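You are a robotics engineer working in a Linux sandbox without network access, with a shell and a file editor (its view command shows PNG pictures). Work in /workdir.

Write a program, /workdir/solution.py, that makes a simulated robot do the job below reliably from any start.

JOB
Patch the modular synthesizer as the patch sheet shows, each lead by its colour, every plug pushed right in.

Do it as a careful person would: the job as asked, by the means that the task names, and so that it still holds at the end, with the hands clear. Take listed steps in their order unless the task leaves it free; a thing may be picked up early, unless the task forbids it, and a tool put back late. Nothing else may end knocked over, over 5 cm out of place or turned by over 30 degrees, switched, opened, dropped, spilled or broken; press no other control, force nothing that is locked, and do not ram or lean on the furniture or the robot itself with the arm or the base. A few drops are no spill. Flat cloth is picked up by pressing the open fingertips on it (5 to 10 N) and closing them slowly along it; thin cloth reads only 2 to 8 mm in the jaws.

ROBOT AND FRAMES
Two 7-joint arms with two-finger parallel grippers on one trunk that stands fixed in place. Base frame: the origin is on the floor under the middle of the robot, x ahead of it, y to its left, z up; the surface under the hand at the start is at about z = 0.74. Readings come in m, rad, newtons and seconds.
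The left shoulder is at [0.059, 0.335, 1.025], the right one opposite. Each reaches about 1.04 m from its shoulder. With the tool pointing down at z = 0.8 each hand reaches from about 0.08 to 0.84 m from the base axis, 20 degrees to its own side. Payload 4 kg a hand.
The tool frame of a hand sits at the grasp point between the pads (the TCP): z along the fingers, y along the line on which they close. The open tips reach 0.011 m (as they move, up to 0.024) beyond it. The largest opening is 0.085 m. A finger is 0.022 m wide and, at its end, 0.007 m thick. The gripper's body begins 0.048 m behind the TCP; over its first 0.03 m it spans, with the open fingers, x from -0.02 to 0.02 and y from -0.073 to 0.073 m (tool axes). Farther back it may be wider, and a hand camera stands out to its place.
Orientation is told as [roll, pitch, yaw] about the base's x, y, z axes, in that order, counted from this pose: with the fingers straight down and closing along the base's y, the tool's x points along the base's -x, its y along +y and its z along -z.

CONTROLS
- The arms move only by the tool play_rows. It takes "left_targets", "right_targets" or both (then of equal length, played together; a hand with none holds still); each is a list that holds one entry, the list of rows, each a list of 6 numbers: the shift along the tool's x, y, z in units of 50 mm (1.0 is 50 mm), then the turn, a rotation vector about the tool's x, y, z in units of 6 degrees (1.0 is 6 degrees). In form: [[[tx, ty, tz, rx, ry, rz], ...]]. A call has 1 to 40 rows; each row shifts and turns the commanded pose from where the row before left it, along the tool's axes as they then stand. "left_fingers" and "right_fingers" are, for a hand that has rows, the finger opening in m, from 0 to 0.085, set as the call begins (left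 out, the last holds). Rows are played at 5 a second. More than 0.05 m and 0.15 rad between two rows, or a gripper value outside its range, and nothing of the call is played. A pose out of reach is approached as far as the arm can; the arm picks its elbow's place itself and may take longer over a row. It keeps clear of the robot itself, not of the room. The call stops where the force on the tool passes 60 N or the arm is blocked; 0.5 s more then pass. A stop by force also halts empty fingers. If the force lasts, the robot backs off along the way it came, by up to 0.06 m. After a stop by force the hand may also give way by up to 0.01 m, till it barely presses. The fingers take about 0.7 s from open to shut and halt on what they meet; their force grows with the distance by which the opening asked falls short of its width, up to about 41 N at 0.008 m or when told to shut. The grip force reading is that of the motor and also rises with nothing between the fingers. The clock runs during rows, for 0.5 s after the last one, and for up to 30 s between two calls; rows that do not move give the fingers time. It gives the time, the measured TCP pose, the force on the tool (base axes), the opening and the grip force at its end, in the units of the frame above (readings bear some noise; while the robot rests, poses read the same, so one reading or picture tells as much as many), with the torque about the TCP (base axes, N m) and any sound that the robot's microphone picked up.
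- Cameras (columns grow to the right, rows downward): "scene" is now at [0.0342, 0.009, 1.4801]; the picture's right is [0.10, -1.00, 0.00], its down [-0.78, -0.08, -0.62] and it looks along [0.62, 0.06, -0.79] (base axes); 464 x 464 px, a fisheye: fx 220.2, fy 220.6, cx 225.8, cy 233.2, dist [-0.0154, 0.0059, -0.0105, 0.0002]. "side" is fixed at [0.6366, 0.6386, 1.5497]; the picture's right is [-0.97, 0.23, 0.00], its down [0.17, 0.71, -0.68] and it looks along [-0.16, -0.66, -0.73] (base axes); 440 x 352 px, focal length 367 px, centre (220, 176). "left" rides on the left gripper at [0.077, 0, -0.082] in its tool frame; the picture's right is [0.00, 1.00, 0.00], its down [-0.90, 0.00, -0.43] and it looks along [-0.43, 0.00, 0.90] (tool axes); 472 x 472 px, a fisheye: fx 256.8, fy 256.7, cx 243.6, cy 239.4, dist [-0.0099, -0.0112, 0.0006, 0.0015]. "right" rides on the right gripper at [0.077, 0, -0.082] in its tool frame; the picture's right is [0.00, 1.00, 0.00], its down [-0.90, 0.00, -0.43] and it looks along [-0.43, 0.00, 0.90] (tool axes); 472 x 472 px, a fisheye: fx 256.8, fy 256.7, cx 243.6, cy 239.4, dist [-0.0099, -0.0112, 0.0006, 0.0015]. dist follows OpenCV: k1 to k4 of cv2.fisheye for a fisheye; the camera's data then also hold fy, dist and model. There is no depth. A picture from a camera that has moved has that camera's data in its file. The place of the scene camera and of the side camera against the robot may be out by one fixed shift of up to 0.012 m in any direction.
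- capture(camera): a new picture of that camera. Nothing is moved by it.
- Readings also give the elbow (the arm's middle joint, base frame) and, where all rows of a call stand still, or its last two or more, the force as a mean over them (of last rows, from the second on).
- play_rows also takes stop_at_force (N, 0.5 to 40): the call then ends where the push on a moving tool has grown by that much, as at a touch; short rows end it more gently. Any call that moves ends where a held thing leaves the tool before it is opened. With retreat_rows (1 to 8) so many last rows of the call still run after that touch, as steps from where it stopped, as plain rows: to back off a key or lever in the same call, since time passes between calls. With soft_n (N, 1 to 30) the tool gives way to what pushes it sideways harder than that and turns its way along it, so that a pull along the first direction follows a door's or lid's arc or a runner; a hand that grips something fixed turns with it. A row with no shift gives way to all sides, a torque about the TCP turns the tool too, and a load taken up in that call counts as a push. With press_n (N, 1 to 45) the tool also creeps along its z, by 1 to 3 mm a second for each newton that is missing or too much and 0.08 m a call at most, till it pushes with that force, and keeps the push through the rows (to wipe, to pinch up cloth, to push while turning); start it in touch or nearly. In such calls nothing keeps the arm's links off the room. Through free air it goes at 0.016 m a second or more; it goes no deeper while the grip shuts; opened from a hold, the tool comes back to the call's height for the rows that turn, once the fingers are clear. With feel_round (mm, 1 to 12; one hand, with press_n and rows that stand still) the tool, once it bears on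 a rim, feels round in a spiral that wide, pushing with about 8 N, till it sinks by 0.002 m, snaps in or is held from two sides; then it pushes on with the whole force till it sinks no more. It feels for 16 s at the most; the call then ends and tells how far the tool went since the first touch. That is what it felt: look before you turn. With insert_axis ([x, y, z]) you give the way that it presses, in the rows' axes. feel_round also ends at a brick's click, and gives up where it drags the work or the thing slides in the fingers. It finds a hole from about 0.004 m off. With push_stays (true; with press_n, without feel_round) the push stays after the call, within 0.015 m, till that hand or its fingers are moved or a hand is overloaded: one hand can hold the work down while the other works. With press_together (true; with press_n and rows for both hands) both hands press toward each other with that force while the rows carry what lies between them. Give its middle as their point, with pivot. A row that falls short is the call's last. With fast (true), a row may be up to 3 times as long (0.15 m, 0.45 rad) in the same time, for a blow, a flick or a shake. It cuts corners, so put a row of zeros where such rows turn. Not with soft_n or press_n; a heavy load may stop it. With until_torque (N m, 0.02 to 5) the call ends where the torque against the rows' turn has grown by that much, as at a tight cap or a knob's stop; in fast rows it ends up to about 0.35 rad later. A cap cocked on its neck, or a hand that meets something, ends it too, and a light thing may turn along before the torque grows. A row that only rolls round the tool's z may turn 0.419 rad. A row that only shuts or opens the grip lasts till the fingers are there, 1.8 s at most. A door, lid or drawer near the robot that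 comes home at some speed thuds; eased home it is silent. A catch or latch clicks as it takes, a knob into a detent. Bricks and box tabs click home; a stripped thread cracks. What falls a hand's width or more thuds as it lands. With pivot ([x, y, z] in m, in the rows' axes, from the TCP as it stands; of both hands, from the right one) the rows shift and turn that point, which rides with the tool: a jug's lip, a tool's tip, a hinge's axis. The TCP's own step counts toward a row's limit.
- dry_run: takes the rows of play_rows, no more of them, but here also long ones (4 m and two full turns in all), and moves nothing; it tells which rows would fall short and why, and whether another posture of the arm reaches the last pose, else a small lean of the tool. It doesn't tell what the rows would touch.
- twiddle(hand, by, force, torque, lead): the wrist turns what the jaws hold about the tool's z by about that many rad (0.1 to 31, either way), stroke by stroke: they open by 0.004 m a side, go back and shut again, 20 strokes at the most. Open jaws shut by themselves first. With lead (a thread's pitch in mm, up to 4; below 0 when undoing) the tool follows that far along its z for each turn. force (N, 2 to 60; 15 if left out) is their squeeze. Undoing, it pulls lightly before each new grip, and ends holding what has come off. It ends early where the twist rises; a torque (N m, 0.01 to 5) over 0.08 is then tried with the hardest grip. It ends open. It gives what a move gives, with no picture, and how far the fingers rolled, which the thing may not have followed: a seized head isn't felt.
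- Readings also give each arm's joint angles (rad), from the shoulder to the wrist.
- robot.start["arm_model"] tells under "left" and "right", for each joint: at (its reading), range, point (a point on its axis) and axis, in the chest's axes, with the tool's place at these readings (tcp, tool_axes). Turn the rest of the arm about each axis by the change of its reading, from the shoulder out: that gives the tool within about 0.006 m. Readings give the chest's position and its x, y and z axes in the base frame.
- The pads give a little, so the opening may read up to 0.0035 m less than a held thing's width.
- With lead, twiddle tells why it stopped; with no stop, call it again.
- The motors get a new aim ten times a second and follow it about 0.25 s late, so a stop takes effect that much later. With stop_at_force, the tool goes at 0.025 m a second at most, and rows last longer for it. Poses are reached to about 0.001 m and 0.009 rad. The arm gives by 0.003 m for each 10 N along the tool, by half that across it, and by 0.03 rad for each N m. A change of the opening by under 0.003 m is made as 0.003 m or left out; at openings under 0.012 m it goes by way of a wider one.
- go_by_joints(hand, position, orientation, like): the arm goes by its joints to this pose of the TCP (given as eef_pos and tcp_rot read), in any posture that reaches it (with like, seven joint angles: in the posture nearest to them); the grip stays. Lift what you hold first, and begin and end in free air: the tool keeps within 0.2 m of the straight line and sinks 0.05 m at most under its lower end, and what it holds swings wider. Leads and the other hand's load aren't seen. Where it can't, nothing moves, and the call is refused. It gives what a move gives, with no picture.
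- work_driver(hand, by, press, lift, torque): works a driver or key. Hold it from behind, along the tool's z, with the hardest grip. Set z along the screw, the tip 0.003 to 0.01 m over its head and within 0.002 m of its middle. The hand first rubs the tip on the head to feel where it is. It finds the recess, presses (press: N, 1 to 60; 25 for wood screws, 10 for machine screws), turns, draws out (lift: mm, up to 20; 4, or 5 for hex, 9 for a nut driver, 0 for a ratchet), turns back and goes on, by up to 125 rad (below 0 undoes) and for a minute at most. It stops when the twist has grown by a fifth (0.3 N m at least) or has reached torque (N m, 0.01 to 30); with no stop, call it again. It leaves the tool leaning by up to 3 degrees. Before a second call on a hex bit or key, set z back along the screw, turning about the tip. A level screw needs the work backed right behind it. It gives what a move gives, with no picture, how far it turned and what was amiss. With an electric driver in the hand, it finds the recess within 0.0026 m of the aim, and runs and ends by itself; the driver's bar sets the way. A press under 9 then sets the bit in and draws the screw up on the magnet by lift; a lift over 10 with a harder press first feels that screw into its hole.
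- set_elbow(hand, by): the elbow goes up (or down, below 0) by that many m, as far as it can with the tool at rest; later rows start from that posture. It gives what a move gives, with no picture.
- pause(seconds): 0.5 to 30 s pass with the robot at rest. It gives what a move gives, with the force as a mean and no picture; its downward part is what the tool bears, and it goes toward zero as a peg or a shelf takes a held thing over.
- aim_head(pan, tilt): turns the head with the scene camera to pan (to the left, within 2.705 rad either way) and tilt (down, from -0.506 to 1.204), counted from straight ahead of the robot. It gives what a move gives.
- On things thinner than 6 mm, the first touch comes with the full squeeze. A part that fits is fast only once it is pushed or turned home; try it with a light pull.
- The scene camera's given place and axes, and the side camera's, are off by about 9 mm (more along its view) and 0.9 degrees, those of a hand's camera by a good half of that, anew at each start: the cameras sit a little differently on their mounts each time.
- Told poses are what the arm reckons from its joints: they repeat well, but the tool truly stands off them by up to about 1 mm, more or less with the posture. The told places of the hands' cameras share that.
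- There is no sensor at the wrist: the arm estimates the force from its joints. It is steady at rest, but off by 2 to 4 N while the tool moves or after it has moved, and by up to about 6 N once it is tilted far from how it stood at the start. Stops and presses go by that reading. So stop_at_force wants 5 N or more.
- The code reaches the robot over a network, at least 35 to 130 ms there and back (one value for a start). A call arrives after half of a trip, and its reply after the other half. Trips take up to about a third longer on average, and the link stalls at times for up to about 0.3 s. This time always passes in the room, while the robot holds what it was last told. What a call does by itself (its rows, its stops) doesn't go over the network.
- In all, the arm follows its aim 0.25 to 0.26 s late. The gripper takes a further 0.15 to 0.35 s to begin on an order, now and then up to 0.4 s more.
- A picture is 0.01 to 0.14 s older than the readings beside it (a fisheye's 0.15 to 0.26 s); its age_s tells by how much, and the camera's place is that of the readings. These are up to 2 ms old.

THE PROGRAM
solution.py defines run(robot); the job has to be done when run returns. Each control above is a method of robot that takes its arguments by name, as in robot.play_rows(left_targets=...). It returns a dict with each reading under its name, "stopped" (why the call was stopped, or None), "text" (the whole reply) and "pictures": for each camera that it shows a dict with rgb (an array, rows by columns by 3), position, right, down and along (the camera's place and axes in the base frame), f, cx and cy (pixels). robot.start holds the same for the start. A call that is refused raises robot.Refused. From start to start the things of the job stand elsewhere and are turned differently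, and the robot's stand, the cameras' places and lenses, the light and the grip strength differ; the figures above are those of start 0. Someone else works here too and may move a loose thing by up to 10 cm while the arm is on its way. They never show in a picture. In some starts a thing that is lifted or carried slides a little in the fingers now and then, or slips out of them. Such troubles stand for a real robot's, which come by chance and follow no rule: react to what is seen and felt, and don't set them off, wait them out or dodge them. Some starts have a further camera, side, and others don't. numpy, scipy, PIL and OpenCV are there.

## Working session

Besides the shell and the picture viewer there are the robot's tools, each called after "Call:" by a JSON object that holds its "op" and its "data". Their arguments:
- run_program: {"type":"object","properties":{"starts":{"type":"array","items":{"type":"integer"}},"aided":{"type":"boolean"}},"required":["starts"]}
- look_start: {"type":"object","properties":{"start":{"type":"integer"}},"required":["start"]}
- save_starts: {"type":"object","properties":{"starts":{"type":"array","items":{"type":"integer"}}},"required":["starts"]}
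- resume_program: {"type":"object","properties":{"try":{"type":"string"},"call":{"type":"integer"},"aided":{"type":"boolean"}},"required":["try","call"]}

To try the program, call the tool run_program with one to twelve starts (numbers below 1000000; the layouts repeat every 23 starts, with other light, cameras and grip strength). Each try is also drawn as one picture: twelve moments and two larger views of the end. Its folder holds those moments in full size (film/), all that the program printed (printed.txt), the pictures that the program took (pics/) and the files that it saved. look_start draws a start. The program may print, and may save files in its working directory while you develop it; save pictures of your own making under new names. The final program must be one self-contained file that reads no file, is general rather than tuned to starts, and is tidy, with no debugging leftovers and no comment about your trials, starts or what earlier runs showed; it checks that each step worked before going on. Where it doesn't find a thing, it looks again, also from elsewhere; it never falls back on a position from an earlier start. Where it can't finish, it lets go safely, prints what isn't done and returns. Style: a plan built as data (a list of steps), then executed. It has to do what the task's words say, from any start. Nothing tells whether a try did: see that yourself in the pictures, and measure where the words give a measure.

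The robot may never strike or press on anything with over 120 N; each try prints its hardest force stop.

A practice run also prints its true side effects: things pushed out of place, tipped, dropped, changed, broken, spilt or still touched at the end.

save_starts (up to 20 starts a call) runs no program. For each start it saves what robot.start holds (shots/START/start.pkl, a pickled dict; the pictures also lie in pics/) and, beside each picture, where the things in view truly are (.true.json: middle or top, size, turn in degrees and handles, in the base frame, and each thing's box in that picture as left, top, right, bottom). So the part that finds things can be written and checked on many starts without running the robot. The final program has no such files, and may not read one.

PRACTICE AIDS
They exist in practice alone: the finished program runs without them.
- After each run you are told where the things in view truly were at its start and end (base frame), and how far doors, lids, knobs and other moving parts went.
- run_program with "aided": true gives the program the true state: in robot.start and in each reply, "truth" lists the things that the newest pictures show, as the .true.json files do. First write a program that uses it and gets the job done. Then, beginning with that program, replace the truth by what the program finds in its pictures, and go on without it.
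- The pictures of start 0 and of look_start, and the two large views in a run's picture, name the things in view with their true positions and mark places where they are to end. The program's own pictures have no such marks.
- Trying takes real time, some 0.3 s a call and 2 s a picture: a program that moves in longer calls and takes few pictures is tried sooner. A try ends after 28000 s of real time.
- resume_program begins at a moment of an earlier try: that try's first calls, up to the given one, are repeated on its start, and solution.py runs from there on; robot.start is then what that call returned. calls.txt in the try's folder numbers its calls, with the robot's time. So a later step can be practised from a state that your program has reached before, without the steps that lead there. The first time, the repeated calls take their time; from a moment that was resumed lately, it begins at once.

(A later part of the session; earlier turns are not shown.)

```bash
cd /workdir && cat src/f_plan.py src/g_job.py
```

```text
# ---------------------------------------------------------------- choosing grasps

def tool_at(x, y, z, tilt, yaw=0.0):
    return Pose(np.array([x, y, z], float), tool_axes(tilt, yaw))


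def grip_on_plug(lean):
    """The tool's pose in a plug's frame: leaning forward over it, the fingers just short of its front."""
    sin, cos = np.sin(np.radians(lean)), np.cos(np.radians(lean))
    return tool_at(BODY_HALF - 0.003 - FINGER_TIP * sin - 0.011 * cos, 0, FINGER_TIP * cos + 0.011 * sin - 0.005, lean)


def seat(jack):
    return plug_pose(jack_place(jack) - [BODY_HALF + JACK_NUT, 0, 0], 0.0)


def backed(tool, by):
    return tool.shifted(-by * tool.R[:, 2])


def raised(tool):
    """The tool drawn back along its fingers to the height where it is free to move."""
    return backed(tool, max(0.0, HOVER_Z - tool.p[2]) / max(-tool.R[2, 2], 0.5))


@dataclass
class Grasp:
    hand: Hand
    tool: Pose
    held: Pose      # the plug in the tool frame
    opening: float
    cost: float


def best_grasp(hand, plug, jack, obstacles, fussy=0):
    """The best grasp of a plug that is free of the obstacles and can bring it to the jack, or None.

    The jaws may close askew, turning the plug their way.  Where a cable lies beside the plug, they stay above it."""
    yaw, pitch, best = yaw_of(plug.pose.R[:, 0]), pitch_of(plug.pose), None
    floor, ideal = (0.0045, 16) if plug.crowded else (0.001, 22)
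    options = sorted((abs(lean - ideal) / 10 + abs(roll) / 6 + abs(skew) / 15 + (yaw + skew) ** 2 * (1 + 2 * fussy) / 6000,
                      lean, roll, skew)
                     for lean, roll, skew in product((10, 16, 22, 28, 34, 42, 50), (0, 12, -12, 24, -24), (0, 20, -20, 40, -40))
                     if abs(yaw + skew) < 100)
    for cost, lean, roll, skew in options:
        if best and best.cost < cost:
            break
        frame = plug_pose(plug.pose.p, yaw + skew, pitch, roll)
        tool, opening = frame @ grip_on_plug(lean), GRASP_OPENING + 2 * BODY_HALF * np.sin(np.radians(abs(skew)))
        short = max(0.0, floor - lowest(tool, 0.015))
        tool = tool.shifted([0, 0, short])
        held = tool.inverse() @ frame
        held.p[1] = 0
        if short > 0.0045 or tool.R[2, 2] > -0.6 or not hand.reaches(tool, raised(tool), raised(seat(jack) @ held.inverse())):
            continue
        room = min(clearance(Pose(p, tool.R), opening, obstacles) for p in np.linspace(tool.p, raised(tool).p, 6))
        cost += 100 * max(0.0, 0.012 - room)
        if room > 0.004 and (best is None or cost < best.cost):
            best = Grasp(hand, tool, held, opening, cost)
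    return best


# ---------------------------------------------------------------- planning
#
# A patched lead stands out from the panel as a stiff loop, and a plug that is lifted from under
# a loop may hook it.  So the leads go in such an order that none lies under a loop at its turn.
# Where no such order exists, one lead is begun early and finished late.

@dataclass
class Step:
    action: str             # "begin" seats a lead's first plug, "finish" its second; "inspect" checks them all
    colour: str = None
    meanwhile: tuple = ()   # the leads to be patched while this one is half done


@dataclass
class Way:
    """How a lead's first plug goes in, and where its second plug then lies."""
    cost: float
    plug: Plug
    jack: int
    landing: np.ndarray
    lift: bool              # whether the second plug is lifted and laid there, or just left to trail


def cover(place, spans):
    """How much the cables that hang between these pairs of y are in the way of a place on the table."""
    return sum(ramp(max(min(span) - place[1], place[1] - max(span)), 0.055, 0.015) for span in spans) * ramp(place[0], -0.26, -0.2)


def serves(hand, place, jack):
    """Whether a hand can take a plug from a place on the table to a jack."""
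    return hand.reaches(tool_at(*place[:2], 0.03, 22), raised(seat(jack) @ grip_on_plug(22)))


class Planner:
    def __init__(self, patch, places, hands):
        self.patch, self.places, self.hands = patch, places, hands
        self.served = cache(lambda x, y, jack: any(serves(hand, (x, y), jack) for hand in hands))

    def spans(self, colours):
        return [[jack_y(jack) for jack in self.patch[colour]] for colour in colours]

    def ways(self, colour, plugs, before, meanwhile=()):
        """The ways to begin a lead with one of its loose plugs, after the leads before; the best first."""
        loops, ways = self.spans(before), []
        waiting = [plug.pose.p for other in meanwhile for plug in self.places[other]]
        clutter = np.array([plug.pose([x, 0, 0])[:2] for other in set(self.patch) - {colour, *before}
                            for plug in self.places[other] for x in np.arange(0.02, -0.16, -0.02)] + [[1, 0]])
        for plug, (jack, last) in product(plugs, permutations(self.patch[colour])):
            y, options, lifting = jack_y(jack), [], 2.0 + bool(before)
            for trailing in (other.pose.p for other in plugs if other is not plug):
                off = trailing[1] - y
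                crossed = (plug.pose.p[1] - trailing[1]) * off > 0
                cramped = ramp(trailing[0], -0.085, -0.045) * ramp(abs(trailing[1]), 0.30, 0.26)
                options.append(((trailing[0] + 0.01, y + np.clip(off, -0.21, 0.21)), False,
                                2 * crossed + 4 * cramped + 15 * max(0.0, abs(off) - 0.22) + 4 * ramp(abs(off), 0.11, 0.05)))
                lifting += 3 * cover(trailing, loops)
            for x, off in product((-0.1, -0.14), (0.08, -0.08, 0.11, -0.11, 0.14, -0.14)):
                nearest = np.linalg.norm(clutter - [x, y + off], axis=1).min()
                options.append(((x, y + off), True, lifting + 2 * ramp(nearest, 0.045, 0.015) + 9 * (y + off > 0.33)
                                + 0.3 * (abs(off) < 0.1) + 0.2 * (x < -0.12)))
            for landing, lift, cost in options:
                cost += (6 * cover(plug.pose.p, loops) + 8 * cover(landing, loops + self.spans(meanwhile))
                         + 1.5 * sum(cover(place, [(y, landing[1])]) for place in waiting)
                         + 0.4 * sum((end - y) * (end - landing[1]) < 0 for span in loops for end in span)
                         + 20 * (not self.served(*landing, last)) + 20 * (not self.served(*plug.pose.p[:2], jack)))
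                ways.append(Way(float(cost), plug, jack, np.array([*landing, PLUG_HALF]), lift))
        return sorted(ways, key=lambda way: way.cost)

    def plan(self, done, begun, crossed):
        """The steps left to do.  A lead that lies across another should be begun before it."""
        @cache
        def effort(colour, before, meanwhile):
            if colour in begun:
                return 8 * sum(cover(plug.pose.p, self.spans(before)) for plug in self.places[colour]) + 99 * len(meanwhile)
            ways = self.ways(colour, self.places[colour], before, meanwhile)
            return (ways[0].cost if ways else len(before)) + 0.2 * len(meanwhile)

        def steps(order, early, late):
            """The order's steps, with the lead at place late begun at place early."""
            begins = [(k if k != late else early - 0.5, Step("begin", colour, order[early:late] if k == late else ()))
                      for k, colour in enumerate(order) if colour not in begun]
            finishes = [(k + 0.1, Step("finish", colour)) for k, colour in enumerate(order)]
            return [step for _, step in sorted(begins + finishes, key=lambda pair: pair[0])]

        def total(order, early, late):
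            turn_of = {colour: k if k != late else early - 0.5 for k, colour in enumerate(order)}
            return (sum(effort(colour, frozenset((*done, *order[:early if k == late else k])),
                               frozenset(order[early:late] if k == late else ())) for k, colour in enumerate(order))
                    + 4 * sum(turn_of.get(upper, -1) > turn_of.get(lower, 9) for upper, lower in crossed))

        left = [colour for colour in self.patch if colour not in done]
        best = min(((order, early, late) for order in permutations(left)
                    for early, late in ((0, 0), *combinations(range(len(left)), 2))), key=lambda choice: total(*choice))
        return steps(*best) + [Step("inspect")]


# ---------------------------------------------------------------- the job

class Job:
    def __init__(self, robot):
        self.rig = Rig(robot)
        self.hands, self.active, self.planner = [], None, None
        self.patch = {}                 # colour: its two jacks
        self.places = {}                # colour: its loose plugs as last seen or expected
        self.crossed = []               # pairs of loose leads, of which the first lies across the second
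        self.seated = {}                # jack: colour
        self.shelf = None               # the tool's pose for putting the held plug down again
        self.tried = Counter()          # how often each way to begin a lead was taken

    def leads(self, seated_plugs):
        """The leads that have so many plugs in their jacks."""
        return [colour for colour, jacks in self.patch.items() if sum(jack in self.seated for jack in jacks) == seated_plugs]

    # ---- looking

    def find_bench(self):
        bench, score = find_panel(View.of(self.rig.last["pictures"]["scene"]))
        for pan in (0.0, 0.6, -0.6, 1.2, -1.2):
            if score > 0.7:
                return bench
            self.rig.call("aim_head", pan=pan, tilt=0.85)
            self.rig.call("pause", seconds=0.5)
            bench, score = find_panel(View.of(self.rig.call("capture", camera="scene")["pictures"]["scene"]))
        raise Trouble("the synthesizer is not in sight")

    def survey(self):
        """Find the synthesizer, read the sheet and see where the leads lie."""
        bench = self.find_bench()
        hands = [Hand(self.rig, name, bench) for name in HANDS]
        for hand in hands:
            hand.rest(by_joints=True)
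        for hand in sorted(hands, key=lambda hand: -np.linalg.norm(hand.shoulder)):
            if hand.strain(tool_at(-0.05, 0.1 * hand.side, HOVER_Z, 25)) <= 0:
                self.use(hand)
                if self.calibrate(hand, 0.06 * hand.side) or self.calibrate(hand, 0.1 * hand.side):
                    self.hands.append(hand)
        if not self.hands:
            raise Trouble("neither hand reaches the synthesizer and makes out its jacks")
        hand = self.use(self.hands[-1])
        for x, y, z in ((-0.03, 0.0, 0.30), (-0.05, 0.04, 0.32), (-0.02, -0.04, 0.28)):
            hand.travel(hand.within_reach(tool_at(x, y, z, 42)), still=2, fingers=0.085)
            self.patch = read_sheet(hand.look().view) or {}
            if self.patch:
                break
        else:
            raise Trouble("the patch sheet could not be read")
        self.places = {colour: [] for colour in self.patch}
        for y in (0.0, 0.2, -0.2):
            if y == 0 or any(len(plugs) < 2 for plugs in self.places.values()):
                sight = self.look_down(hand, -0.12, y, 0.28)
                self.places = {colour: distinct(plugs + find_plugs([sight], colour), 0.025)[:2] if len(plugs) < 2 else plugs
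                               for colour, plugs in self.places.items()}
                self.crossed = self.crossed or crossings(sight)
        self.planner = Planner(self.patch, self.places, self.hands)

    def use(self, hand):
        """Make this the working hand, with the other out of its way."""
        if self.active not in (None, hand):
            self.active.rest()
        self.active = hand
        return hand

    def hand_for(self, pose):
        """Take the hand that best reaches a pose into use."""
        return self.use(min(self.hands, key=lambda hand: abs(hand.strain(pose)) + 0.05 * (hand is not self.active)))

    def calibrate(self, hand, middle):
        """Look at the jacks from several sides to learn where they are and how the camera sits."""
        views, pads, bench = [], None, hand.bench
        for x, y, z, tilt, yaw in ((-0.14, 0, 0.26, 20, 0), (-0.09, 0.07, 0.19, 25, -42), (-0.03, 0, 0.19, 8, 0),
                                   (-0.09, -0.07, 0.19, 25, 42), (-0.06, 0, 0.18, 36, 0)):
            hand.travel(hand.within_reach(hand.bench.inverse() @ bench @ tool_at(x, middle + y, z, tilt, yaw)), still=3, fingers=0.0)
            views.append(hand.capture())
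            if len(views) == 1:
                pads = views[0].placed((hand.bench @ hand.pose).inverse() @ views[0].pose)
                found, score = find_panel(views[0])
                bench = calibrate(views, pads, found, hand.mount)[0] if score > 0.6 else bench
        bench, mount, counts, miss = calibrate(views, pads, bench, hand.mount)
        if sum(count >= 3 for count in counts) < 4 or miss > 0.5:
            return False
        hand.bench, hand.mount = Pose(np.r_[bench.p[:2], TABLE_Z], bench.R), mount
        return True

    def look_down(self, hand, x, y, z=HOVER_Z):
        """A sight of the table round (x, y)."""
        hand.travel(hand.within_reach(tool_at(min(x, -0.045 if abs(y) < PANEL_HALF else 0.03), y, z, 14)), still=2, fingers=0.0)
        return hand.look(self.seated)

    def search(self, colour):
        """Look over the table from several places for the loose plugs of a lead."""
        count = sum(jack not in self.seated for jack in self.patch[colour])
        plugs, middle = [], np.mean([jack_y(jack) for jack in self.patch[colour]])
        for x, y in sorted(((-0.14, 0.0), (-0.1, 0.24), (-0.1, -0.24), (-0.24, 0.1), (-0.24, -0.1)),
                           key=lambda place: np.hypot(3 * (place[0] + 0.12), place[1] - middle)):
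            sight = self.look_down(self.hand_for(tool_at(x, y, 0.25, 14)), x, y, 0.25)
            plugs = distinct(plugs + find_plugs([sight], colour), 0.025)
            if sum(plug.overlap > 0.78 for plug in plugs) >= count:
                break
        if not plugs:
            raise Trouble(f"no loose {colour} plug is in sight")
        return plugs[:count]

    def locate(self, hand, colour, near, count):
        """So many plugs of a lead near a place, measured from three sides."""
        for _ in range(3):
            side = 0.05 if hand.pose.p[1] > near[1] else -0.05
            x = min(near[0], -0.045 if abs(near[1]) < PANEL_HALF + 0.03 else 0.03)
            sights = [self.look_down(hand, x + back, near[1] + left) for back, left in ((0, side), (-0.06, 0), (0, -side))]
            plugs = sorted(find_plugs(sights, colour, near, 0.17),
                           key=lambda plug: np.linalg.norm(plug.pose.p - near) - 0.6 * plug.overlap)[:count]
            if not plugs:
                raise Trouble(f"the {colour} lead is not where it was expected")
            if min(np.linalg.norm((plug.pose.p - near)[:2]) for plug in plugs) < 0.05:
                break
            near = plugs[0].pose.p
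        return [settled(plug, sights) for plug in plugs]

    # ---- handling a plug

    @property
    def obstacles(self):
        return np.vstack([CASE_POINTS, seated_points(self.seated)])

    def close_on(self, colour, grasp):
        """Come down on a plug and shut the jaws."""
        hand = grasp.hand
        hand.travel(raised(grasp.tool), fingers=0.0, still=0)
        hand.travel(backed(grasp.tool, 0.018), step=0.025)
        hand.grip(grasp.opening)
        if hand.go(grasp.tool, step=0.005, stop_at_force=10)["stopped"]:
            raise Trouble(f"the fingers met something beside the {colour} plug")
        hand.grip(0.0)
        if not hand.holds_plug:
            width = hand.opening
            hand.grip(grasp.opening)
            raise Trouble(f"the fingers closed to {1000 * width:.1f} mm, not on the {colour} plug")

    def pick(self, colour, grasp):
        """Take a plug off the table and raise it clear of the patched leads."""
        hand = grasp.hand
        self.close_on(colour, grasp)
        self.shelf = grasp.tool
        grasp.held = grasp.held.shifted(grasp.held.R[:, 2] * max(0.0, hand.opening / 2 - PLUG_HALF - 0.0003))   # it lay on an edge
        hand.travel(raised(grasp.tool), step=0.02, still=0)

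    def check_held(self, colour, grasp):
        hand = grasp.hand
        if not hand.holds_plug:
            raise Trouble(f"the {colour} plug has slipped out of the fingers")
        if share_of(hand.look().view, colour, (hand.pose @ grasp.held)(HELD_SPOTS)) < 0.5:
            raise Trouble(f"the fingers do not hold the {colour} plug as they should")

    def carry(self, grasp, *places, **options):
        """Move the held plug, level and facing the panel, through the places."""
        hand = grasp.hand
        hand.travel(*[hand.within_reach(plug_pose(place, 0.0) @ grasp.held.inverse()) for place in places], **options)

    def lay_down(self, grasp, way):
        """Lift the lead till its other plug hangs free, and lay that on the table with its pin to the panel."""
        (x, y, _), (to_x, to_y, _) = (grasp.hand.pose @ grasp.held).p, way.landing
        x = DETOUR_X if self.seated else min(x, -0.06)
        self.carry(grasp, [x - 0.02, y, 0.2], step=0.02, still=0)
        self.carry(grasp, [x, y, HANG_Z], step=0.005, stop_at_force=14, still=0)
        self.carry(grasp, [x, to_y, HANG_Z], [to_x + HANG_X, to_y, HANG_Z], step=0.018, still=6)
        self.carry(grasp, [to_x + 0.02, to_y, HANG_Z - 0.08], [to_x - 0.05, to_y, 0.2],
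                   [to_x - 0.09, (to_y + jack_y(way.jack)) / 2, CARRY_Z], step=0.02, still=0)

    def press(self, hand, path, force):
        """Push along the jacks' axis while following the path."""
        hand.go(*path, still=2, press_n=force, insert_axis=hand.pose.R[0].tolist())

    def tap(self, hand, aim, clear):
        """Draw back to x = clear and press the pin on the panel with a slight stir.  Gives the x that it gets to."""
        if hand.pose.p[0] > clear + 0.002:
            hand.go(Pose(np.r_[clear - GIVE * TAP_FORCE, hand.pose.p[1:]], aim.R), step=0.012, still=0)
        before = Pose(np.r_[clear, aim.p[1:]], aim.R)
        hand.travel(before, step=0.015)
        hand.settle(before)
        hand.go(aim.shifted([0.004, 0, 0]), step=0.004, still=0, stop_at_force=7)
        stir = ((1, 0), (0, 1), (-1, 0), (0, -1), (1, 0), (0, 1), (-1, 0), (0, -1), (0, 0))
        self.press(hand, [hand.pose.shifted([0, 0.0012 * y, 0.0012 * z]) for y, z in stir], TAP_FORCE)
        return hand.pose.p[0]

    def find_hole(self, hand, home):
        """Try the pin at the jack and then round it, till it goes in.  Home is the tool's pose with the plug right in."""
        aims, depths = [home.shifted([0, left / 1000, up / 1000]) for left, up in TAPS], []
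        on_panel = home.p[0] + BODY_HALF - PIN_TIP
        for aim in aims:
            depths.append(self.tap(hand, aim, min([on_panel - 0.006] + depths) - 0.005))
            if self.rig.heard("snap") or not hand.holds_plug:
                return hand.holds_plug
            if max(depths) > min(on_panel + 0.0045, min(depths) + 0.0035):
                if max(depths) > depths[-1]:
                    self.tap(hand, aims[np.argmax(depths)], min(depths) - 0.005)
                return True
        return False

    def push_home(self, hand, jack):
        """Push the plug in till it snaps, rocking it up and down where it binds."""
        about, rocked = plug_pose(jack_place(jack), 0.0), 0
        for rock in (-5, 5, -10, 10, -15):
            if self.rig.heard("snap") or not hand.holds_plug:
                break
            self.press(hand, [about @ plug_pose(np.zeros(3), 0.0, angle) @ about.inverse() @ hand.pose
                              for angle in np.linspace(0, rock - rocked, 2 + abs(rock - rocked) // 2)[1:]], PUSH_FORCE)
            rocked = rock
        return self.rig.heard("snap")

    def leave(self, hand):
        """Open the jaws on a seated plug and rise.  The first move takes up what the arm gave under its push."""
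        self.shelf = None
        hand.grip(hand.opening + 0.007)
        hand.go(hand.pose.shifted([-0.012, 0, 0.012]), step=0.02, still=0)
        hand.travel(raised(hand.pose), step=0.02, still=0)

    def insert(self, colour, grasp, jack):
        """Bring the held plug to its jack, push it right in and leave it there."""
        hand = grasp.hand
        self.carry(grasp, [-0.05, jack_y(jack), CARRY_Z], step=0.025, still=2)
        self.check_held(colour, grasp)
        self.rig.forget("snap")
        home = seat(jack) @ plug_pose(np.zeros(3), 0.0, -0.7) @ grasp.held.inverse()
        if not (self.find_hole(hand, home) and self.push_home(hand, jack)):
            hand.go(hand.pose.shifted([-0.04, 0, 0]), step=0.008)
            raise Trouble(f"the {colour} plug does not go into its jack")
        self.seated[jack] = colour
        self.leave(hand)

    def grip_seated(self, jack):
        """Grip the plug in a jack.  Gives the grasp."""
        tool = seat(jack) @ grip_on_plug(22)
        grasp = Grasp(self.hand_for(raised(tool)), tool, grip_on_plug(22).inverse(), GRASP_OPENING, 0.0)
        self.close_on(self.seated[jack], grasp)
        return grasp

    def let_go(self):
        """Put down what the working hand holds, and rise."""
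        hand = self.active
        if self.shelf is not None and hand.opening > 0.002:
            if np.linalg.norm(hand.pose.p - self.shelf.p) > 0.02:
                hand.go(raised(hand.pose), raised(self.shelf), backed(self.shelf, 0.025), step=0.025)
                hand.go(backed(self.shelf, 0.001), step=0.005, stop_at_force=8)
            hand.grip(max(GRASP_OPENING, hand.opening + 0.008))
        self.shelf = None
        hand.go(raised(hand.pose), step=0.025)

    # ---- patching a lead

    def ways(self, step, plugs):
        """The ways to begin a lead, with those already tried counted as worse."""
        ways = self.planner.ways(step.colour, plugs, self.leads(2), step.meanwhile)
        for way in ways:
            way.cost += 1.5 * self.tried[step.colour, way.jack, round(way.landing[1], 2) if way.lift else None]
        return sorted(ways, key=lambda way: way.cost)

    def best_of(self, hands, choices, failures):
        """The best hand and choice (cost, plug, jack) among these.  Gives the hand, the choice's number and the grasp or None."""
        @cache
        def grasp(hand, k):
            return best_grasp(hand, *choices[k][1:], self.obstacles, failures)

        def cost(hand, k):
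            effort, plug, jack = choices[k]
            return effort + (hand is not self.active) + (
                grasp(hand, k).cost if grasp(hand, k) else 15 + 15 * (not serves(hand, plug.pose.p, jack)))

        hand, k = min(product(hands, range(len(choices))), key=lambda pair: cost(*pair))
        return hand, k, grasp(hand, k)

    def seat_first(self, step, grasp, way):
        hand, toward = grasp.hand, np.sign(jack_y(way.jack) - way.landing[1])
        self.tried[step.colour, way.jack, round(way.landing[1], 2) if way.lift else None] += 1
        beside = [min(way.landing[0], -0.09), way.landing[1] + 0.07 * toward, PLUG_HALF]
        self.shelf = hand.within_reach(plug_pose(beside, 0.0) @ grasp.held.inverse())
        if way.lift:
            self.lay_down(grasp, way)
        self.insert(step.colour, grasp, way.jack)
        self.places[step.colour] = [Plug(plug_pose(way.landing, 0.0), 0.0)]

    def begin(self, step, plugs, failures):
        """Seat the first plug of a loose lead."""
        def choose(hands):
            ways = self.ways(step, plugs)
            ways = [next(way for way in ways if way.plug is plug and way.jack == jack)
                    for plug, jack in product(plugs, self.patch[step.colour])]
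            hand, k, grasp = self.best_of(hands, [(way.cost + 5 * (0.8 - way.plug.overlap), way.plug, way.jack) for way in ways], failures)
            return hand, ways[k], grasp

        hand, way, _ = choose(self.hands)
        near = np.mean([plug.pose.p for plug in plugs if np.linalg.norm(plug.pose.p - way.plug.pose.p) < 0.08], 0)
        plugs = self.locate(self.use(hand), step.colour, near, 2)
        _, way, grasp = choose([hand])
        if grasp is None:
            raise Trouble(f"the {step.colour} lead lies where the {hand.name} hand cannot grip it")
        self.pick(step.colour, grasp)
        self.seat_first(step, grasp, way)

    def finish(self, step, plugs, failures):
        """Seat the second plug of a lead.  Where it lies badly, the lead is laid down anew first."""
        jack, first = sorted(self.patch[step.colour], key=lambda jack: jack in self.seated)
        hand = self.use(self.best_of(self.hands, [(0.0, plugs[0], jack)], failures)[0])
        plug, = self.locate(hand, step.colour, plugs[0].pose.p, 1)
        other, _, grasp = self.best_of(self.hands, [(0.0, plug, jack)], failures)
        relaid = self.tried[step.colour]
        if grasp is None or failures >= 3 + relaid or cover(plug.pose.p, self.planner.spans(self.leads(2))) > 0.7 + relaid / 2:
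            return self.lay_anew(step, first)
        own = best_grasp(hand, plug, jack, self.obstacles, failures)
        if own is None or own.cost > grasp.cost + 2:
            plug, = self.locate(self.use(other), step.colour, plug.pose.p, 1)
            own = best_grasp(other, plug, jack, self.obstacles, failures)
        if own is None:
            raise Trouble(f"the {step.colour} plug lies where it cannot be gripped")
        self.pick(step.colour, own)
        self.insert(step.colour, own, jack)

    def lay_anew(self, step, jack):
        """Draw the first plug out again, to lay the second down where it can be gripped."""
        self.tried[step.colour] += 1
        grasp = self.grip_seated(jack)
        hand, place = grasp.hand, [-0.1, jack_y(jack), PLUG_HALF]
        hand.go(grasp.tool.shifted([-0.035, 0, 0]), step=0.006)
        del self.seated[jack]
        self.rig.forget("pop")
        ways = self.ways(step, [Plug(plug_pose(place, 0.0), 0.0)])
        self.seat_first(step, grasp, min(ways, key=lambda way: way.cost + 20 * (not serves(hand, place, way.jack))))

    def patch_lead(self, step):
        """Seat a lead's first plug, or both, in as many attempts as it takes, within reason."""
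        failures = 0
        for _ in range(ATTEMPTS):
            loose = step.colour in self.leads(0)
            if step.colour in self.leads(2) or (step.action == "begin" and not loose):
                break
            plugs, self.places[step.colour] = self.places[step.colour], []
            try:
                if self.active.cramped:
                    self.active.rest(by_joints=True)
                (self.begin if loose else self.finish)(step, plugs or self.search(step.colour), failures)
            except Trouble as trouble:
                print(trouble)
                failures += 1
                self.let_go()

    def inspect(self, _):
        """Look at the patched jacks.  A plug that is not seen there, or may have been pulled, is felt for and pushed."""
        doubtful = dict(self.seated)
        for x, y in ((0.02, 0.12), (0.02, 0.0), (0.02, -0.12), (-0.02, -0.2), (-0.02, 0.06), (-0.02, 0.2)):
            if any(abs(jack_y(jack) - y) < 0.12 for jack in doubtful):
                pose = tool_at(x, y, 0.235, 28)
                hand = self.hand_for(pose)
                hand.travel(hand.within_reach(pose), still=2, fingers=0.0)
                view = hand.look().view
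                doubtful = {jack: colour for jack, colour in doubtful.items() if abs(jack_y(jack) - y) > 0.12
                            or share_of(view, colour, seat(jack)(SEATED_SPOTS)) < 0.8}
        suspects = sorted(self.seated if self.rig.heard("pop") else doubtful)
        self.rig.forget("pop")
        for jack in suspects:
            try:
                hand = self.grip_seated(jack).hand
                self.press(hand, [hand.pose] * 4, PUSH_FORCE)
                self.leave(hand)
            except Trouble as trouble:
                print(trouble)
                if jack in doubtful:
                    self.places[self.seated.pop(jack)] = []
                self.let_go()

    def stand_clear(self):
        if self.active is not None:
            self.let_go()
            self.active.rest()


def run(robot):
    job = Job(robot)
    actions = {"begin": job.patch_lead, "finish": job.patch_lead, "inspect": job.inspect}
    try:
        job.survey()
        for _ in range(ROUNDS):
            plan = job.planner.plan(job.leads(2), job.leads(1), job.crossed)
            for step in plan:
                actions[step.action](step)
            if len(job.leads(2)) == len(job.patch):
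                break
    except Trouble as trouble:
        print(f"giving up: {trouble}")
    try:
        job.stand_clear()
    except Trouble as trouble:
        print(trouble)
    left = [colour for colour in COLOURS if colour not in job.leads(2)]
    print(f"not patched: {', '.join(left)}" if left else "all leads are patched")
```

```bash
cd /workdir && cat src/z_debug.py && cat dev.py && cat lg.py && cat mk.sh && ./mk.sh && ls runs | tail -20
```

```text
# ================= debugging layer (not part of the final program)
import pickle as _pk, time as _tm
np.set_printoptions(suppress=True,linewidth=220,precision=4)
class _D: job=None; ncap=0; log=[]; truth=None; t0=_tm.time(); ncall=0; held=None; colour=''; keepyaw=False
def _fmt(P): return f"({1000*P.p[0]:.1f},{1000*P.p[1]:.1f},{1000*P.p[2]:.1f}) yaw {yaw_of(P.R[:,0]):.1f} pitch {pitch_of(P):.1f}"
import builtins as _bi
def _say(*a):
    with open('log.txt','a') as f: _bi.print(f"[{_D.job.rig.last['time_s']:.0f}s c{_D.ncall}]",*a,file=f)
def print(*a): _say('>>',*a)
def _wrap(owner,name,after):
    f=owner[name] if isinstance(owner,dict) else getattr(owner,name)
    def g(*a,**k):
        r=f(*a,**k); after(r,*a,**k); return r
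    owner.__setitem__(name,g) if isinstance(owner,dict) else setattr(owner,name,g)
def _true(colour,zmin=-9):
    t=_D.truth
    if not t: return ''
    if isinstance(t,dict): t=t.get('things') or sum([v for v in t.values() if isinstance(v,list)],[])
    h=_D.job.active; out=[]
    for x in t:
        if x['name']==colour+' patch plug':
            a=(x['yaw']+270)%360-180-yaw_of(h.bench.R[:,0]); p=h.bench.inverse()(x['centre']); a=0 if p[2]>0.09 and abs(a)>10 and not _D.keepyaw else a; p=p-0.0025*heading(a)
            if 1000*p[2]>zmin: out.append(f"({1000*p[0]:.1f},{1000*p[1]:.1f},{1000*p[2]:.1f}) yaw {a:.0f} tilt {90-x.get('tilt',0)}")
    return '   TRUE '+' | '.join(out)
def _called(r,rig,control,**k):
    _D.ncall+=1
    if r.get('truth') is not None: _D.truth=r['truth']
    if control=='capture': _D.ncap+=1
    odd={k:v for k,v in r.items() if k=='heard' or 'reach' in k}
    h=_D.job.active
    if (r.get('stopped') and k.get('stop_at_force')!=7) or odd or 'press_n' in k: _say('   ',control[:4],'press' if 'press_n' in k else '',(r.get('stopped') or '').replace('the force on the tool changed by as much as was asked','F').split(';')[0][11:110],odd or '',_fmt(h.pose@_D.held) if h and _D.held else '',h and np.round(h.reading('wrist_force')).astype(int),_true(_D.colour,80))
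_wrap(Rig,'call',_called)
def _dump(): _pk.dump(_D.log,open('log.pkl','wb'))
def _raw(P): return (P.p,P.R)
def _looked(s,h,*a):
    s.n=_D.ncall; _D.log.append(dict(kind='sight',n=s.n,hand=h.name,cam=_raw(s.view.pose),tool=_raw(h.pose),opening=h.opening,bench=_raw(h.bench),truth=_D.truth,seated=dict(_D.job.seated))); _dump()
_wrap(Hand,'look',_looked)
_G=globals()
def _found(r,sights,colour,*a):
    _D.log.append(dict(kind='find',ns=[s.n for s in sights],colour=colour,args=a))
    _say('find',colour,[s.n for s in sights],' | '.join(f'{_fmt(p.pose)} ov {p.overlap:.2f}' for p in r[:3]),_true(colour))
_wrap(_G,'find_plugs',_found)
def _shared(r,view,colour,rows):
    _D.log.append(dict(kind='share',n=_D.ncall,colour=colour,rows=rows,r=r))
    if len(rows)==8 or r<0.8: _say('share',colour,round(r,2),_true(colour) if len(rows)==8 else '')
_wrap(_G,'share_of',_shared)
_wrap(_G,'settled',lambda r,*a:_say('  settled',_fmt(r.pose),'crowded' if r.crowded else ''))
_wrap(_G,'calibrate',lambda r,*a:_say('calib',r[0].p,round(yaw_of(r[0].R[:,0]),2),1000*r[1].p,Rotation.from_matrix(r[1].R).as_rotvec(True),r[2],round(r[3],3),'real',round(_tm.time()-_D.t0)))
_wrap(Planner,'plan',lambda r,p,d,b,c:_say('plan',' '.join(s.action[0]+':'+str(s.colour) for s in r),c))
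_pick=Job.close_on
def _p(j,colour,g):
    _D.held=g.held; _D.colour=colour
    _say('pick',g.hand.name,colour,'lean',round(np.degrees(np.arccos(-g.held.R[2,2])),1),'cost',round(g.cost,1),'q',np.round(g.hand.reading('joint angles'),1)); _pick(j,colour,g)
    _say('  gripped',g.hand.opening,'tool err',(1000*(g.hand.pose.p-g.tool.p)).round(1))
Job.close_on=_p
_bl=Job.seat_first
def _b(j,st,g,w):
    colour=st.colour
    _say('way',colour,'jack',w.jack,'y',round(jack_y(w.jack),3),'lift' if w.lift else 'direct',w.landing[:2],'cost',round(w.cost,1)); _bl(j,st,g,w)
Job.seat_first=_b
_la=Job.lay_anew
def _l(j,st,jack): _say('>> lay anew',st.colour); _la(j,st,jack)
Job.lay_anew=_l
_ch=Job.check_held
def _c(j,colour,g): _D.held=g.held; _ch(j,colour,g)
Job.check_held=_c
_init=Job.__init__
def _i(j,robot): _init(j,robot); _D.job=j
Job.__init__=_i
_run=run
def run(robot):
    _run(robot); _dump(); _bi.print('seated',len(_D.job.seated),'real',round(_tm.time()-_D.t0))
import glob,json,pickle,sys,os
src=''.join(open(f).read() for f in sorted(glob.glob('/workdir/src/[a-y]_*.py')))
exec(compile(src,'sol','exec'))
np.set_printoptions(suppress=True,linewidth=200,precision=4)
def loadv(png):
    c=json.load(open(png[:-4]+'.json')); c['rgb']=cv2.imread(png)[...,::-1].copy(); return View.of(c)
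def save(name,im): cv2.imwrite('/workdir/v/'+name,np.clip(im[...,::-1] if im.ndim==3 else im,0,255).astype(np.uint8))
import functools
@functools.lru_cache(None)
def picmap(run):
    caps=[int(l.split()[0]) for l in open(f'/workdir/runs/{run}/calls.txt') if l.split()[-1]=='capture']
    fs=sorted((f for f in glob.glob(f'/workdir/runs/{run}/pics/*.png') if not os.path.basename(f).startswith('000')),key=lambda f:int(os.path.basename(f).split('_')[0]))
    return dict(zip(caps[len(caps)-len(fs):],fs))
def pic(run,n): return cv2.imread(picmap(run)[n])[...,::-1].copy()
@functools.lru_cache(None)
def runlog(run): return pickle.load(open(f'/workdir/runs/{run}/log.pkl','rb'))
def entry(run,n): return next(e for e in runlog(run) if e['kind']=='sight' and e['n']==n)
def view_at(run,n): return loadv(picmap(run)[n]).placed(Pose(*entry(run,n)['cam']))
def sight_at(run,n):
    e=entry(run,n); return sight_of(view_at(run,n),Pose(*e['tool']),e['opening'],e['seated'])
def things(t):
    if isinstance(t,dict): t=t.get('things') or sum([v for v in t.values() if isinstance(v,list)],[])
    return t or []
def tile(ims,cols):
    h=max(i.shape[0] for i in ims); w=max(i.shape[1] for i in ims); M=np.zeros((h*((len(ims)+cols-1)//cols),w*cols,3),np.uint8)
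    for k,i in enumerate(ims): M[k//cols*h:k//cols*h+i.shape[0],k%cols*w:k%cols*w+i.shape[1]]=np.clip(i,0,255)
    return M
def label(im,t):
    im=np.ascontiguousarray(np.clip(im,0,255).astype(np.uint8)); cv2.putText(im,str(t),(3,13),0,0.45,(255,255,0),1); return im
import sys,re
# compact log: lg.py run [from to]
L=open(f'runs/{sys.argv[1]}/log.txt').read().splitlines(); a,b=(map(int,sys.argv[2:4]) if len(sys.argv)>3 else (0,9999))
for l in L:
    m=re.match(r'\[\d+s c(\d+)\]',l)
    if m and a<=int(m[1])<=b:
        l=re.sub(r'stopped in row (\d+) \(\w+ hand\): ',r'stop r\1 ',l).replace('the force on the tool changed by as much as was asked; the commanded pose is now the measured one','force').replace('; the commanded pose is now the measured one','').replace(' pitch ',' p').replace(' yaw ',' y').replace(' tilt ',' t')
        print(re.sub(' +',' ',l)[:260])
#!/bin/sh
# mk.sh [final]
cd /workdir; if [ "$1" = final ]; then cat src/[a-y]_*.py > solution.py; else cat src/[a-z]_*.py > solution.py; fi; python -c "import solution" && wc -l solution.py
1371 solution.py
016_start69
016_start92
017_start0
017_start23
017_start46
018_start0
018_start23
018_start46
019_start0
019_start23
019_start46
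020_start0
020_start1
020_start21
020_start3
020_start4
020_start5
021_start3
022_start3
023_start3
```

Call:
{"op": "run_program", "data": {"starts": [0,1,2,3,4,5], "aided": true}}

```text
start 0: the program ran to its end; ended at 831 s after 493 calls; force stops 0; side effects: none; picture: runs/024_start0/film.png
truly, at the start (base frame, m): yellow patch lead middle [0.436, 0.32, 0.742]; yellow patch plug middle [0.546, 0.339, 0.746], turned -94.0 degrees; yellow patch plug middle [0.541, 0.285, 0.746], turned -94.0 degrees; green patch lead middle [0.528, 0.168, 0.743]; green patch plug middle [0.632, 0.206, 0.746], turned -84.0 degrees; green patch plug middle [0.638, 0.153, 0.746], turned -84.0 degrees; red patch lead middle [0.468, 0.091, 0.743]; red patch plug middle [0.579, 0.095, 0.746], turned -101.0 degrees; red patch plug middle [0.568, 0.043, 0.746], turned -103.0 degrees; white patch lead middle [0.557, 0.026, 0.744]; white patch plug middle [0.659, 0.082, 0.746], turned -74.0 degrees; white patch plug middle [0.661, 0.028, 0.746], turned -73.0 degrees; blue patch lead middle [0.558, -0.048, 0.744]; blue patch plug middle [0.661, -0.032, 0.746], turned -96.0 degrees; blue patch plug middle [0.668, -0.085, 0.746], turned -97.0 degrees; orange patch lead middle [0.591, -0.342, 0.743]
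truly, at the end (base frame, m): yellow patch lead middle [0.614, 0.094, 0.828]; yellow patch plug middle [0.69, -0.01, 0.848], turned -90.0 degrees; yellow patch plug middle [0.69, 0.2, 0.848], turned -90.0 degrees; green patch lead middle [0.608, -0.036, 0.798]; green patch plug middle [0.689, 0.021, 0.848], turned 148.0 degrees; green patch plug middle [0.69, -0.07, 0.848], turned -90.0 degrees; red patch lead middle [0.602, 0.197, 0.808]; red patch plug middle [0.69, 0.17, 0.848], turned -90.0 degrees; red patch plug middle [0.689, 0.23, 0.848], turned -90.0 degrees; white patch lead middle [0.606, -0.147, 0.801]; white patch plug middle [0.69, -0.16, 0.848], turned 104.0 degrees; white patch plug middle [0.69, -0.13, 0.848], turned -90.0 degrees; blue patch lead middle [0.6, 0.078, 0.802]; blue patch plug middle [0.69, 0.11, 0.848], turned -90.0 degrees; blue patch plug middle [0.69, 0.05, 0.848], turned -90.0 degrees; orange patch lead middle [0.596, -0.071, 0.818]
seated 12 real 1113

start 1: the program ran to its end; ended at 555 s after 329 calls; force stops 0; side effects: none; picture: runs/024_start1/film.png
truly, at the start (base frame, m): yellow patch lead middle [0.497, 0.359, 0.743]; yellow patch plug middle [0.606, 0.339, 0.746], turned -114.0 degrees; yellow patch plug middle [0.584, 0.29, 0.746], turned -114.0 degrees; green patch lead middle [0.53, 0.166, 0.744]; green patch plug middle [0.626, 0.223, 0.746], turned -74.0 degrees; green patch plug middle [0.638, 0.173, 0.746], turned -73.0 degrees; red patch lead middle [0.533, 0.094, 0.744]; red patch plug middle [0.638, 0.126, 0.746], turned -85.0 degrees; red patch plug middle [0.642, 0.072, 0.746], turned -87.0 degrees; white patch lead middle [0.518, -0.094, 0.743]; white patch plug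 middle [0.604, -0.024, 0.746], turned -65.0 degrees; white patch plug middle [0.627, -0.073, 0.746], turned -65.0 degrees; blue patch lead middle [0.497, -0.178, 0.743]; blue patch plug middle [0.598, -0.133, 0.746], turned -80.0 degrees; blue patch plug middle [0.608, -0.186, 0.746], turned -80.0 degrees; orange patch lead middle [0.555, -0.322, 0.743]
truly, at the end (base frame, m): yellow patch lead middle [0.617, 0.094, 0.83]; yellow patch plug middle [0.69, -0.01, 0.848], turned -92.0 degrees; yellow patch plug middle [0.69, 0.2, 0.848], turned -90.0 degrees; green patch lead middle [0.624, -0.045, 0.805]; green patch plug middle [0.69, -0.07, 0.848], turned -87.0 degrees; green patch plug middle [0.689, 0.02, 0.848], turned 90.0 degrees; red patch lead middle [0.616, 0.214, 0.803]; red patch plug middle [0.69, 0.23, 0.848], turned -90.0 degrees; red patch plug middle [0.69, 0.17, 0.848], turned -90.0 degrees; white patch lead middle [0.592, -0.149, 0.819]; white patch plug middle [0.69, -0.16, 0.848], turned -90.0 degrees; white patch plug middle [0.69, -0.13, 0.848], turned -90.0 degrees; blue patch lead middle [0.602, 0.08, 0.808]; blue patch plug middle [0.69, 0.05, 0.848], turned -90.0 degrees; blue patch plug middle [0.69, 0.11, 0.848], turned -89.0 degrees; orange patch lead middle [0.596, -0.066, 0.818]
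seated 12 real 733

start 2: the program ran to its end; ended at 940 s after 506 calls; force stops 0; side effects: none; picture: runs/024_start2/film.png
truly, at the start (base frame, m): yellow patch lead middle [0.409, 0.328, 0.741]; yellow patch plug middle [0.517, 0.354, 0.746], turned -91.0 degrees; yellow patch plug middle [0.516, 0.3, 0.746], turned -91.0 degrees; green patch lead middle [0.544, 0.329, 0.743]; green patch plug middle [0.653, 0.359, 0.746], turned -117.0 degrees; green patch plug middle [0.629, 0.311, 0.746], turned -117.0 degrees; red patch lead middle [0.534, 0.204, 0.743]; red patch plug middle [0.645, 0.209, 0.746], turned -101.0 degrees; red patch plug middle [0.634, 0.156, 0.746], turned -101.0 degrees; white patch lead middle [0.522, 0.005, 0.744]; white patch plug middle [0.61, 0.075, 0.746], turned -65.0 degrees; white patch plug middle [0.629, 0.025, 0.746], turned -66.0 degrees; blue patch lead middle [0.457, -0.065, 0.745]; blue patch plug middle [0.544, 0.002, 0.747], turned -67.0 degrees; blue patch plug middle [0.57, -0.053, 0.746], turned -71.0 degrees; orange patch lead middle [0.538, -0.05, 0.743]
truly, at the end (base frame, m): yellow patch lead middle [0.612, 0.19, 0.81]; yellow patch plug middle [0.69, 0.3, 0.848], turned -89.0 degrees; yellow patch plug middle [0.69, 0.09, 0.848], turned -90.0 degrees; green patch lead middle [0.609, 0.042, 0.807]; green patch plug middle [0.69, 0.12, 0.848], turned -90.0 degrees; green patch plug middle [0.69, 0.03, 0.848], turned -90.0 degrees; red patch lead middle [0.615, 0.273, 0.804]; red patch plug middle [0.69, 0.33, 0.848], turned -90.0 degrees; red patch plug middle [0.69, 0.27, 0.848], turned -90.0 degrees; white patch lead middle [0.605, -0.04, 0.796]; white patch plug middle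 [0.69, -0.03, 0.848], turned -90.0 degrees; white patch plug middle [0.69, -0.06, 0.848], turned -90.0 degrees; blue patch lead middle [0.594, 0.182, 0.819]; blue patch plug middle [0.69, 0.15, 0.848], turned -90.0 degrees; blue patch plug middle [0.69, 0.21, 0.848], turned -95.0 degrees; orange patch lead middle [0.61, 0.061, 0.812]
seated 12 real 1278

start 3: the program ran to its end; ended at 520 s after 301 calls; force stops 0; side effects: none; picture: runs/024_start3/film.png
truly, at the start (base frame, m): yellow patch lead middle [0.469, 0.332, 0.743]; yellow patch plug middle [0.575, 0.361, 0.746], turned -87.0 degrees; yellow patch plug middle [0.579, 0.307, 0.746], turned -88.0 degrees; green patch lead middle [0.479, 0.243, 0.743]; green patch plug middle [0.59, 0.245, 0.746], turned -101.0 degrees; green patch plug middle [0.577, 0.193, 0.746], turned -105.0 degrees; red patch lead middle [0.445, 0.085, 0.743]; red patch plug middle [0.545, 0.135, 0.746], turned -78.0 degrees; red patch plug middle [0.556, 0.082, 0.746], turned -78.0 degrees; white patch lead middle [0.479, 0.0, 0.743]; white patch plug middle [0.582, 0.039, 0.746], turned -83.0 degrees; white patch plug middle [0.588, -0.015, 0.746], turned -83.0 degrees; blue patch lead middle [0.419, -0.086, 0.743]; blue patch plug middle [0.53, -0.08, 0.746], turned -101.0 degrees; blue patch plug middle [0.521, -0.133, 0.746], turned -101.0 degrees; orange patch lead middle [0.543, -0.288, 0.743]
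truly, at the end (base frame, m): yellow patch lead middle [0.565, 0.145, 0.825]; yellow patch plug middle [0.64, 0.04, 0.848], turned -90.0 degrees; yellow patch plug middle [0.64, 0.25, 0.848], turned -90.0 degrees; green patch lead middle [0.55, 0.031, 0.804]; green patch plug middle [0.64, 0.07, 0.848], turned -90.0 degrees; green patch plug middle [0.64, -0.02, 0.848], turned 96.0 degrees; red patch lead middle [0.553, 0.249, 0.807]; red patch plug middle [0.64, 0.22, 0.848], turned -90.0 degrees; red patch plug middle [0.64, 0.28, 0.848], turned -90.0 degrees; white patch lead middle [0.542, -0.095, 0.82]; white patch plug middle [0.64, -0.11, 0.848], turned -90.0 degrees; white patch plug middle [0.64, -0.08, 0.848], turned -90.0 degrees; blue patch lead middle [0.546, 0.128, 0.816]; blue patch plug middle [0.64, 0.1, 0.848], turned -90.0 degrees; blue patch plug middle [0.64, 0.16, 0.848], turned -90.0 degrees; orange patch lead middle [0.546, -0.015, 0.817]
seated 12 real 677

start 4: the program ran to its end; ended at 902 s after 495 calls; force stops 0; side effects: none; picture: runs/024_start4/film.png
truly, at the start (base frame, m): yellow patch lead middle [0.736, -0.172, 0.744]; yellow patch plug middle [0.844, -0.197, 0.746], turned -117.0 degrees; yellow patch plug middle [0.819, -0.245, 0.746], turned -117.0 degrees; green patch lead middle [0.701, -0.237, 0.744]; green patch plug middle [0.751, -0.335, 0.746], turned -167.0 degrees; green patch plug middle [0.699, -0.348, 0.746], turned -167.0 degrees; red patch lead middle [0.557, -0.294, 0.743]; red patch plug middle [0.647, -0.359, 0.746], turned -140.0 degrees; red patch plug middle [0.605, -0.394, 0.746], turned -140.0 degrees; white patch lead middle [0.502, -0.448, 0.745]; white patch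 plug middle [0.604, -0.486, 0.746], turned -124.0 degrees; white patch plug middle [0.574, -0.531, 0.746], turned -124.0 degrees; blue patch lead middle [0.415, -0.372, 0.743]; blue patch plug middle [0.514, -0.423, 0.746], turned -131.0 degrees; blue patch plug middle [0.479, -0.464, 0.746], turned -131.0 degrees; orange patch lead middle [0.341, -0.549, 0.743]
truly, at the end (base frame, m): yellow patch lead middle [0.639, -0.358, 0.818]; yellow patch plug middle [0.771, -0.347, 0.848], turned -135.0 degrees; yellow patch plug middle [0.622, -0.495, 0.848], turned -134.0 degrees; green patch lead middle [0.571, -0.446, 0.803]; green patch plug middle [0.643, -0.474, 0.848], turned 46.0 degrees; green patch plug middle [0.58, -0.537, 0.848], turned -135.0 degrees; red patch lead middle [0.702, -0.281, 0.807]; red patch plug middle [0.792, -0.325, 0.848], turned -135.0 degrees; red patch plug middle [0.749, -0.367, 0.848], turned -135.0 degrees; white patch lead middle [0.516, -0.516, 0.805]; white patch plug middle [0.537, -0.58, 0.848], turned -113.0 degrees; white patch plug middle [0.516, -0.601, 0.848], turned -135.0 degrees; blue patch lead middle [0.6, -0.428, 0.828]; blue patch plug middle [0.707, -0.41, 0.848], turned -134.0 degrees; blue patch plug middle [0.664, -0.452, 0.848], turned -135.0 degrees; orange patch lead middle [0.513, -0.47, 0.818]
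seated 12 real 1240

start 5: the program ran to its end; ended at 650 s after 393 calls; force stops 0; side effects: none; picture: runs/024_start5/film.png
truly, at the start (base frame, m): yellow patch lead middle [0.465, 0.355, 0.743]; yellow patch plug middle [0.562, 0.41, 0.746], turned -75.0 degrees; yellow patch plug middle [0.576, 0.358, 0.746], turned -75.0 degrees; green patch lead middle [0.409, 0.237, 0.743]; green patch plug middle [0.517, 0.265, 0.746], turned -90.0 degrees; green patch plug middle [0.517, 0.211, 0.746], turned -90.0 degrees; red patch lead middle [0.458, 0.099, 0.743]; red patch plug middle [0.561, 0.138, 0.746], turned -82.0 degrees; red patch plug middle [0.569, 0.085, 0.746], turned -82.0 degrees; white patch lead middle [0.453, 0.019, 0.743]; white patch plug middle [0.563, 0.035, 0.746], turned -97.0 degrees; white patch plug middle [0.557, -0.019, 0.746], turned -97.0 degrees; blue patch lead middle [0.407, -0.064, 0.743]; blue patch plug middle [0.518, -0.064, 0.746], turned -104.0 degrees; blue patch plug middle [0.505, -0.116, 0.746], turned -104.0 degrees; orange patch lead middle [0.432, -0.239, 0.743]
truly, at the end (base frame, m): yellow patch lead middle [0.563, 0.147, 0.833]; yellow patch plug middle [0.64, 0.041, 0.848], turned -92.0 degrees; yellow patch plug middle [0.64, 0.25, 0.848], turned -90.0 degrees; green patch lead middle [0.568, 0.071, 0.83]; green patch plug middle [0.64, -0.02, 0.848], turned -90.0 degrees; green patch plug middle [0.64, 0.071, 0.848], turned -91.0 degrees; red patch lead middle [0.571, 0.196, 0.828]; red patch plug middle [0.64, 0.28, 0.848], turned 90.0 degrees; red patch plug middle [0.64, 0.22, 0.848], turned -90.0 degrees; white patch lead middle [0.542, -0.094, 0.82]; white patch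 plug middle [0.64, -0.11, 0.848], turned -90.0 degrees; white patch plug middle [0.64, -0.08, 0.848], turned -91.0 degrees; blue patch lead middle [0.554, 0.124, 0.806]; blue patch plug middle [0.64, 0.1, 0.848], turned -90.0 degrees; blue patch plug middle [0.64, 0.16, 0.848], turned -90.0 degrees; orange patch lead middle [0.544, -0.016, 0.822]
seated 12 real 889
```

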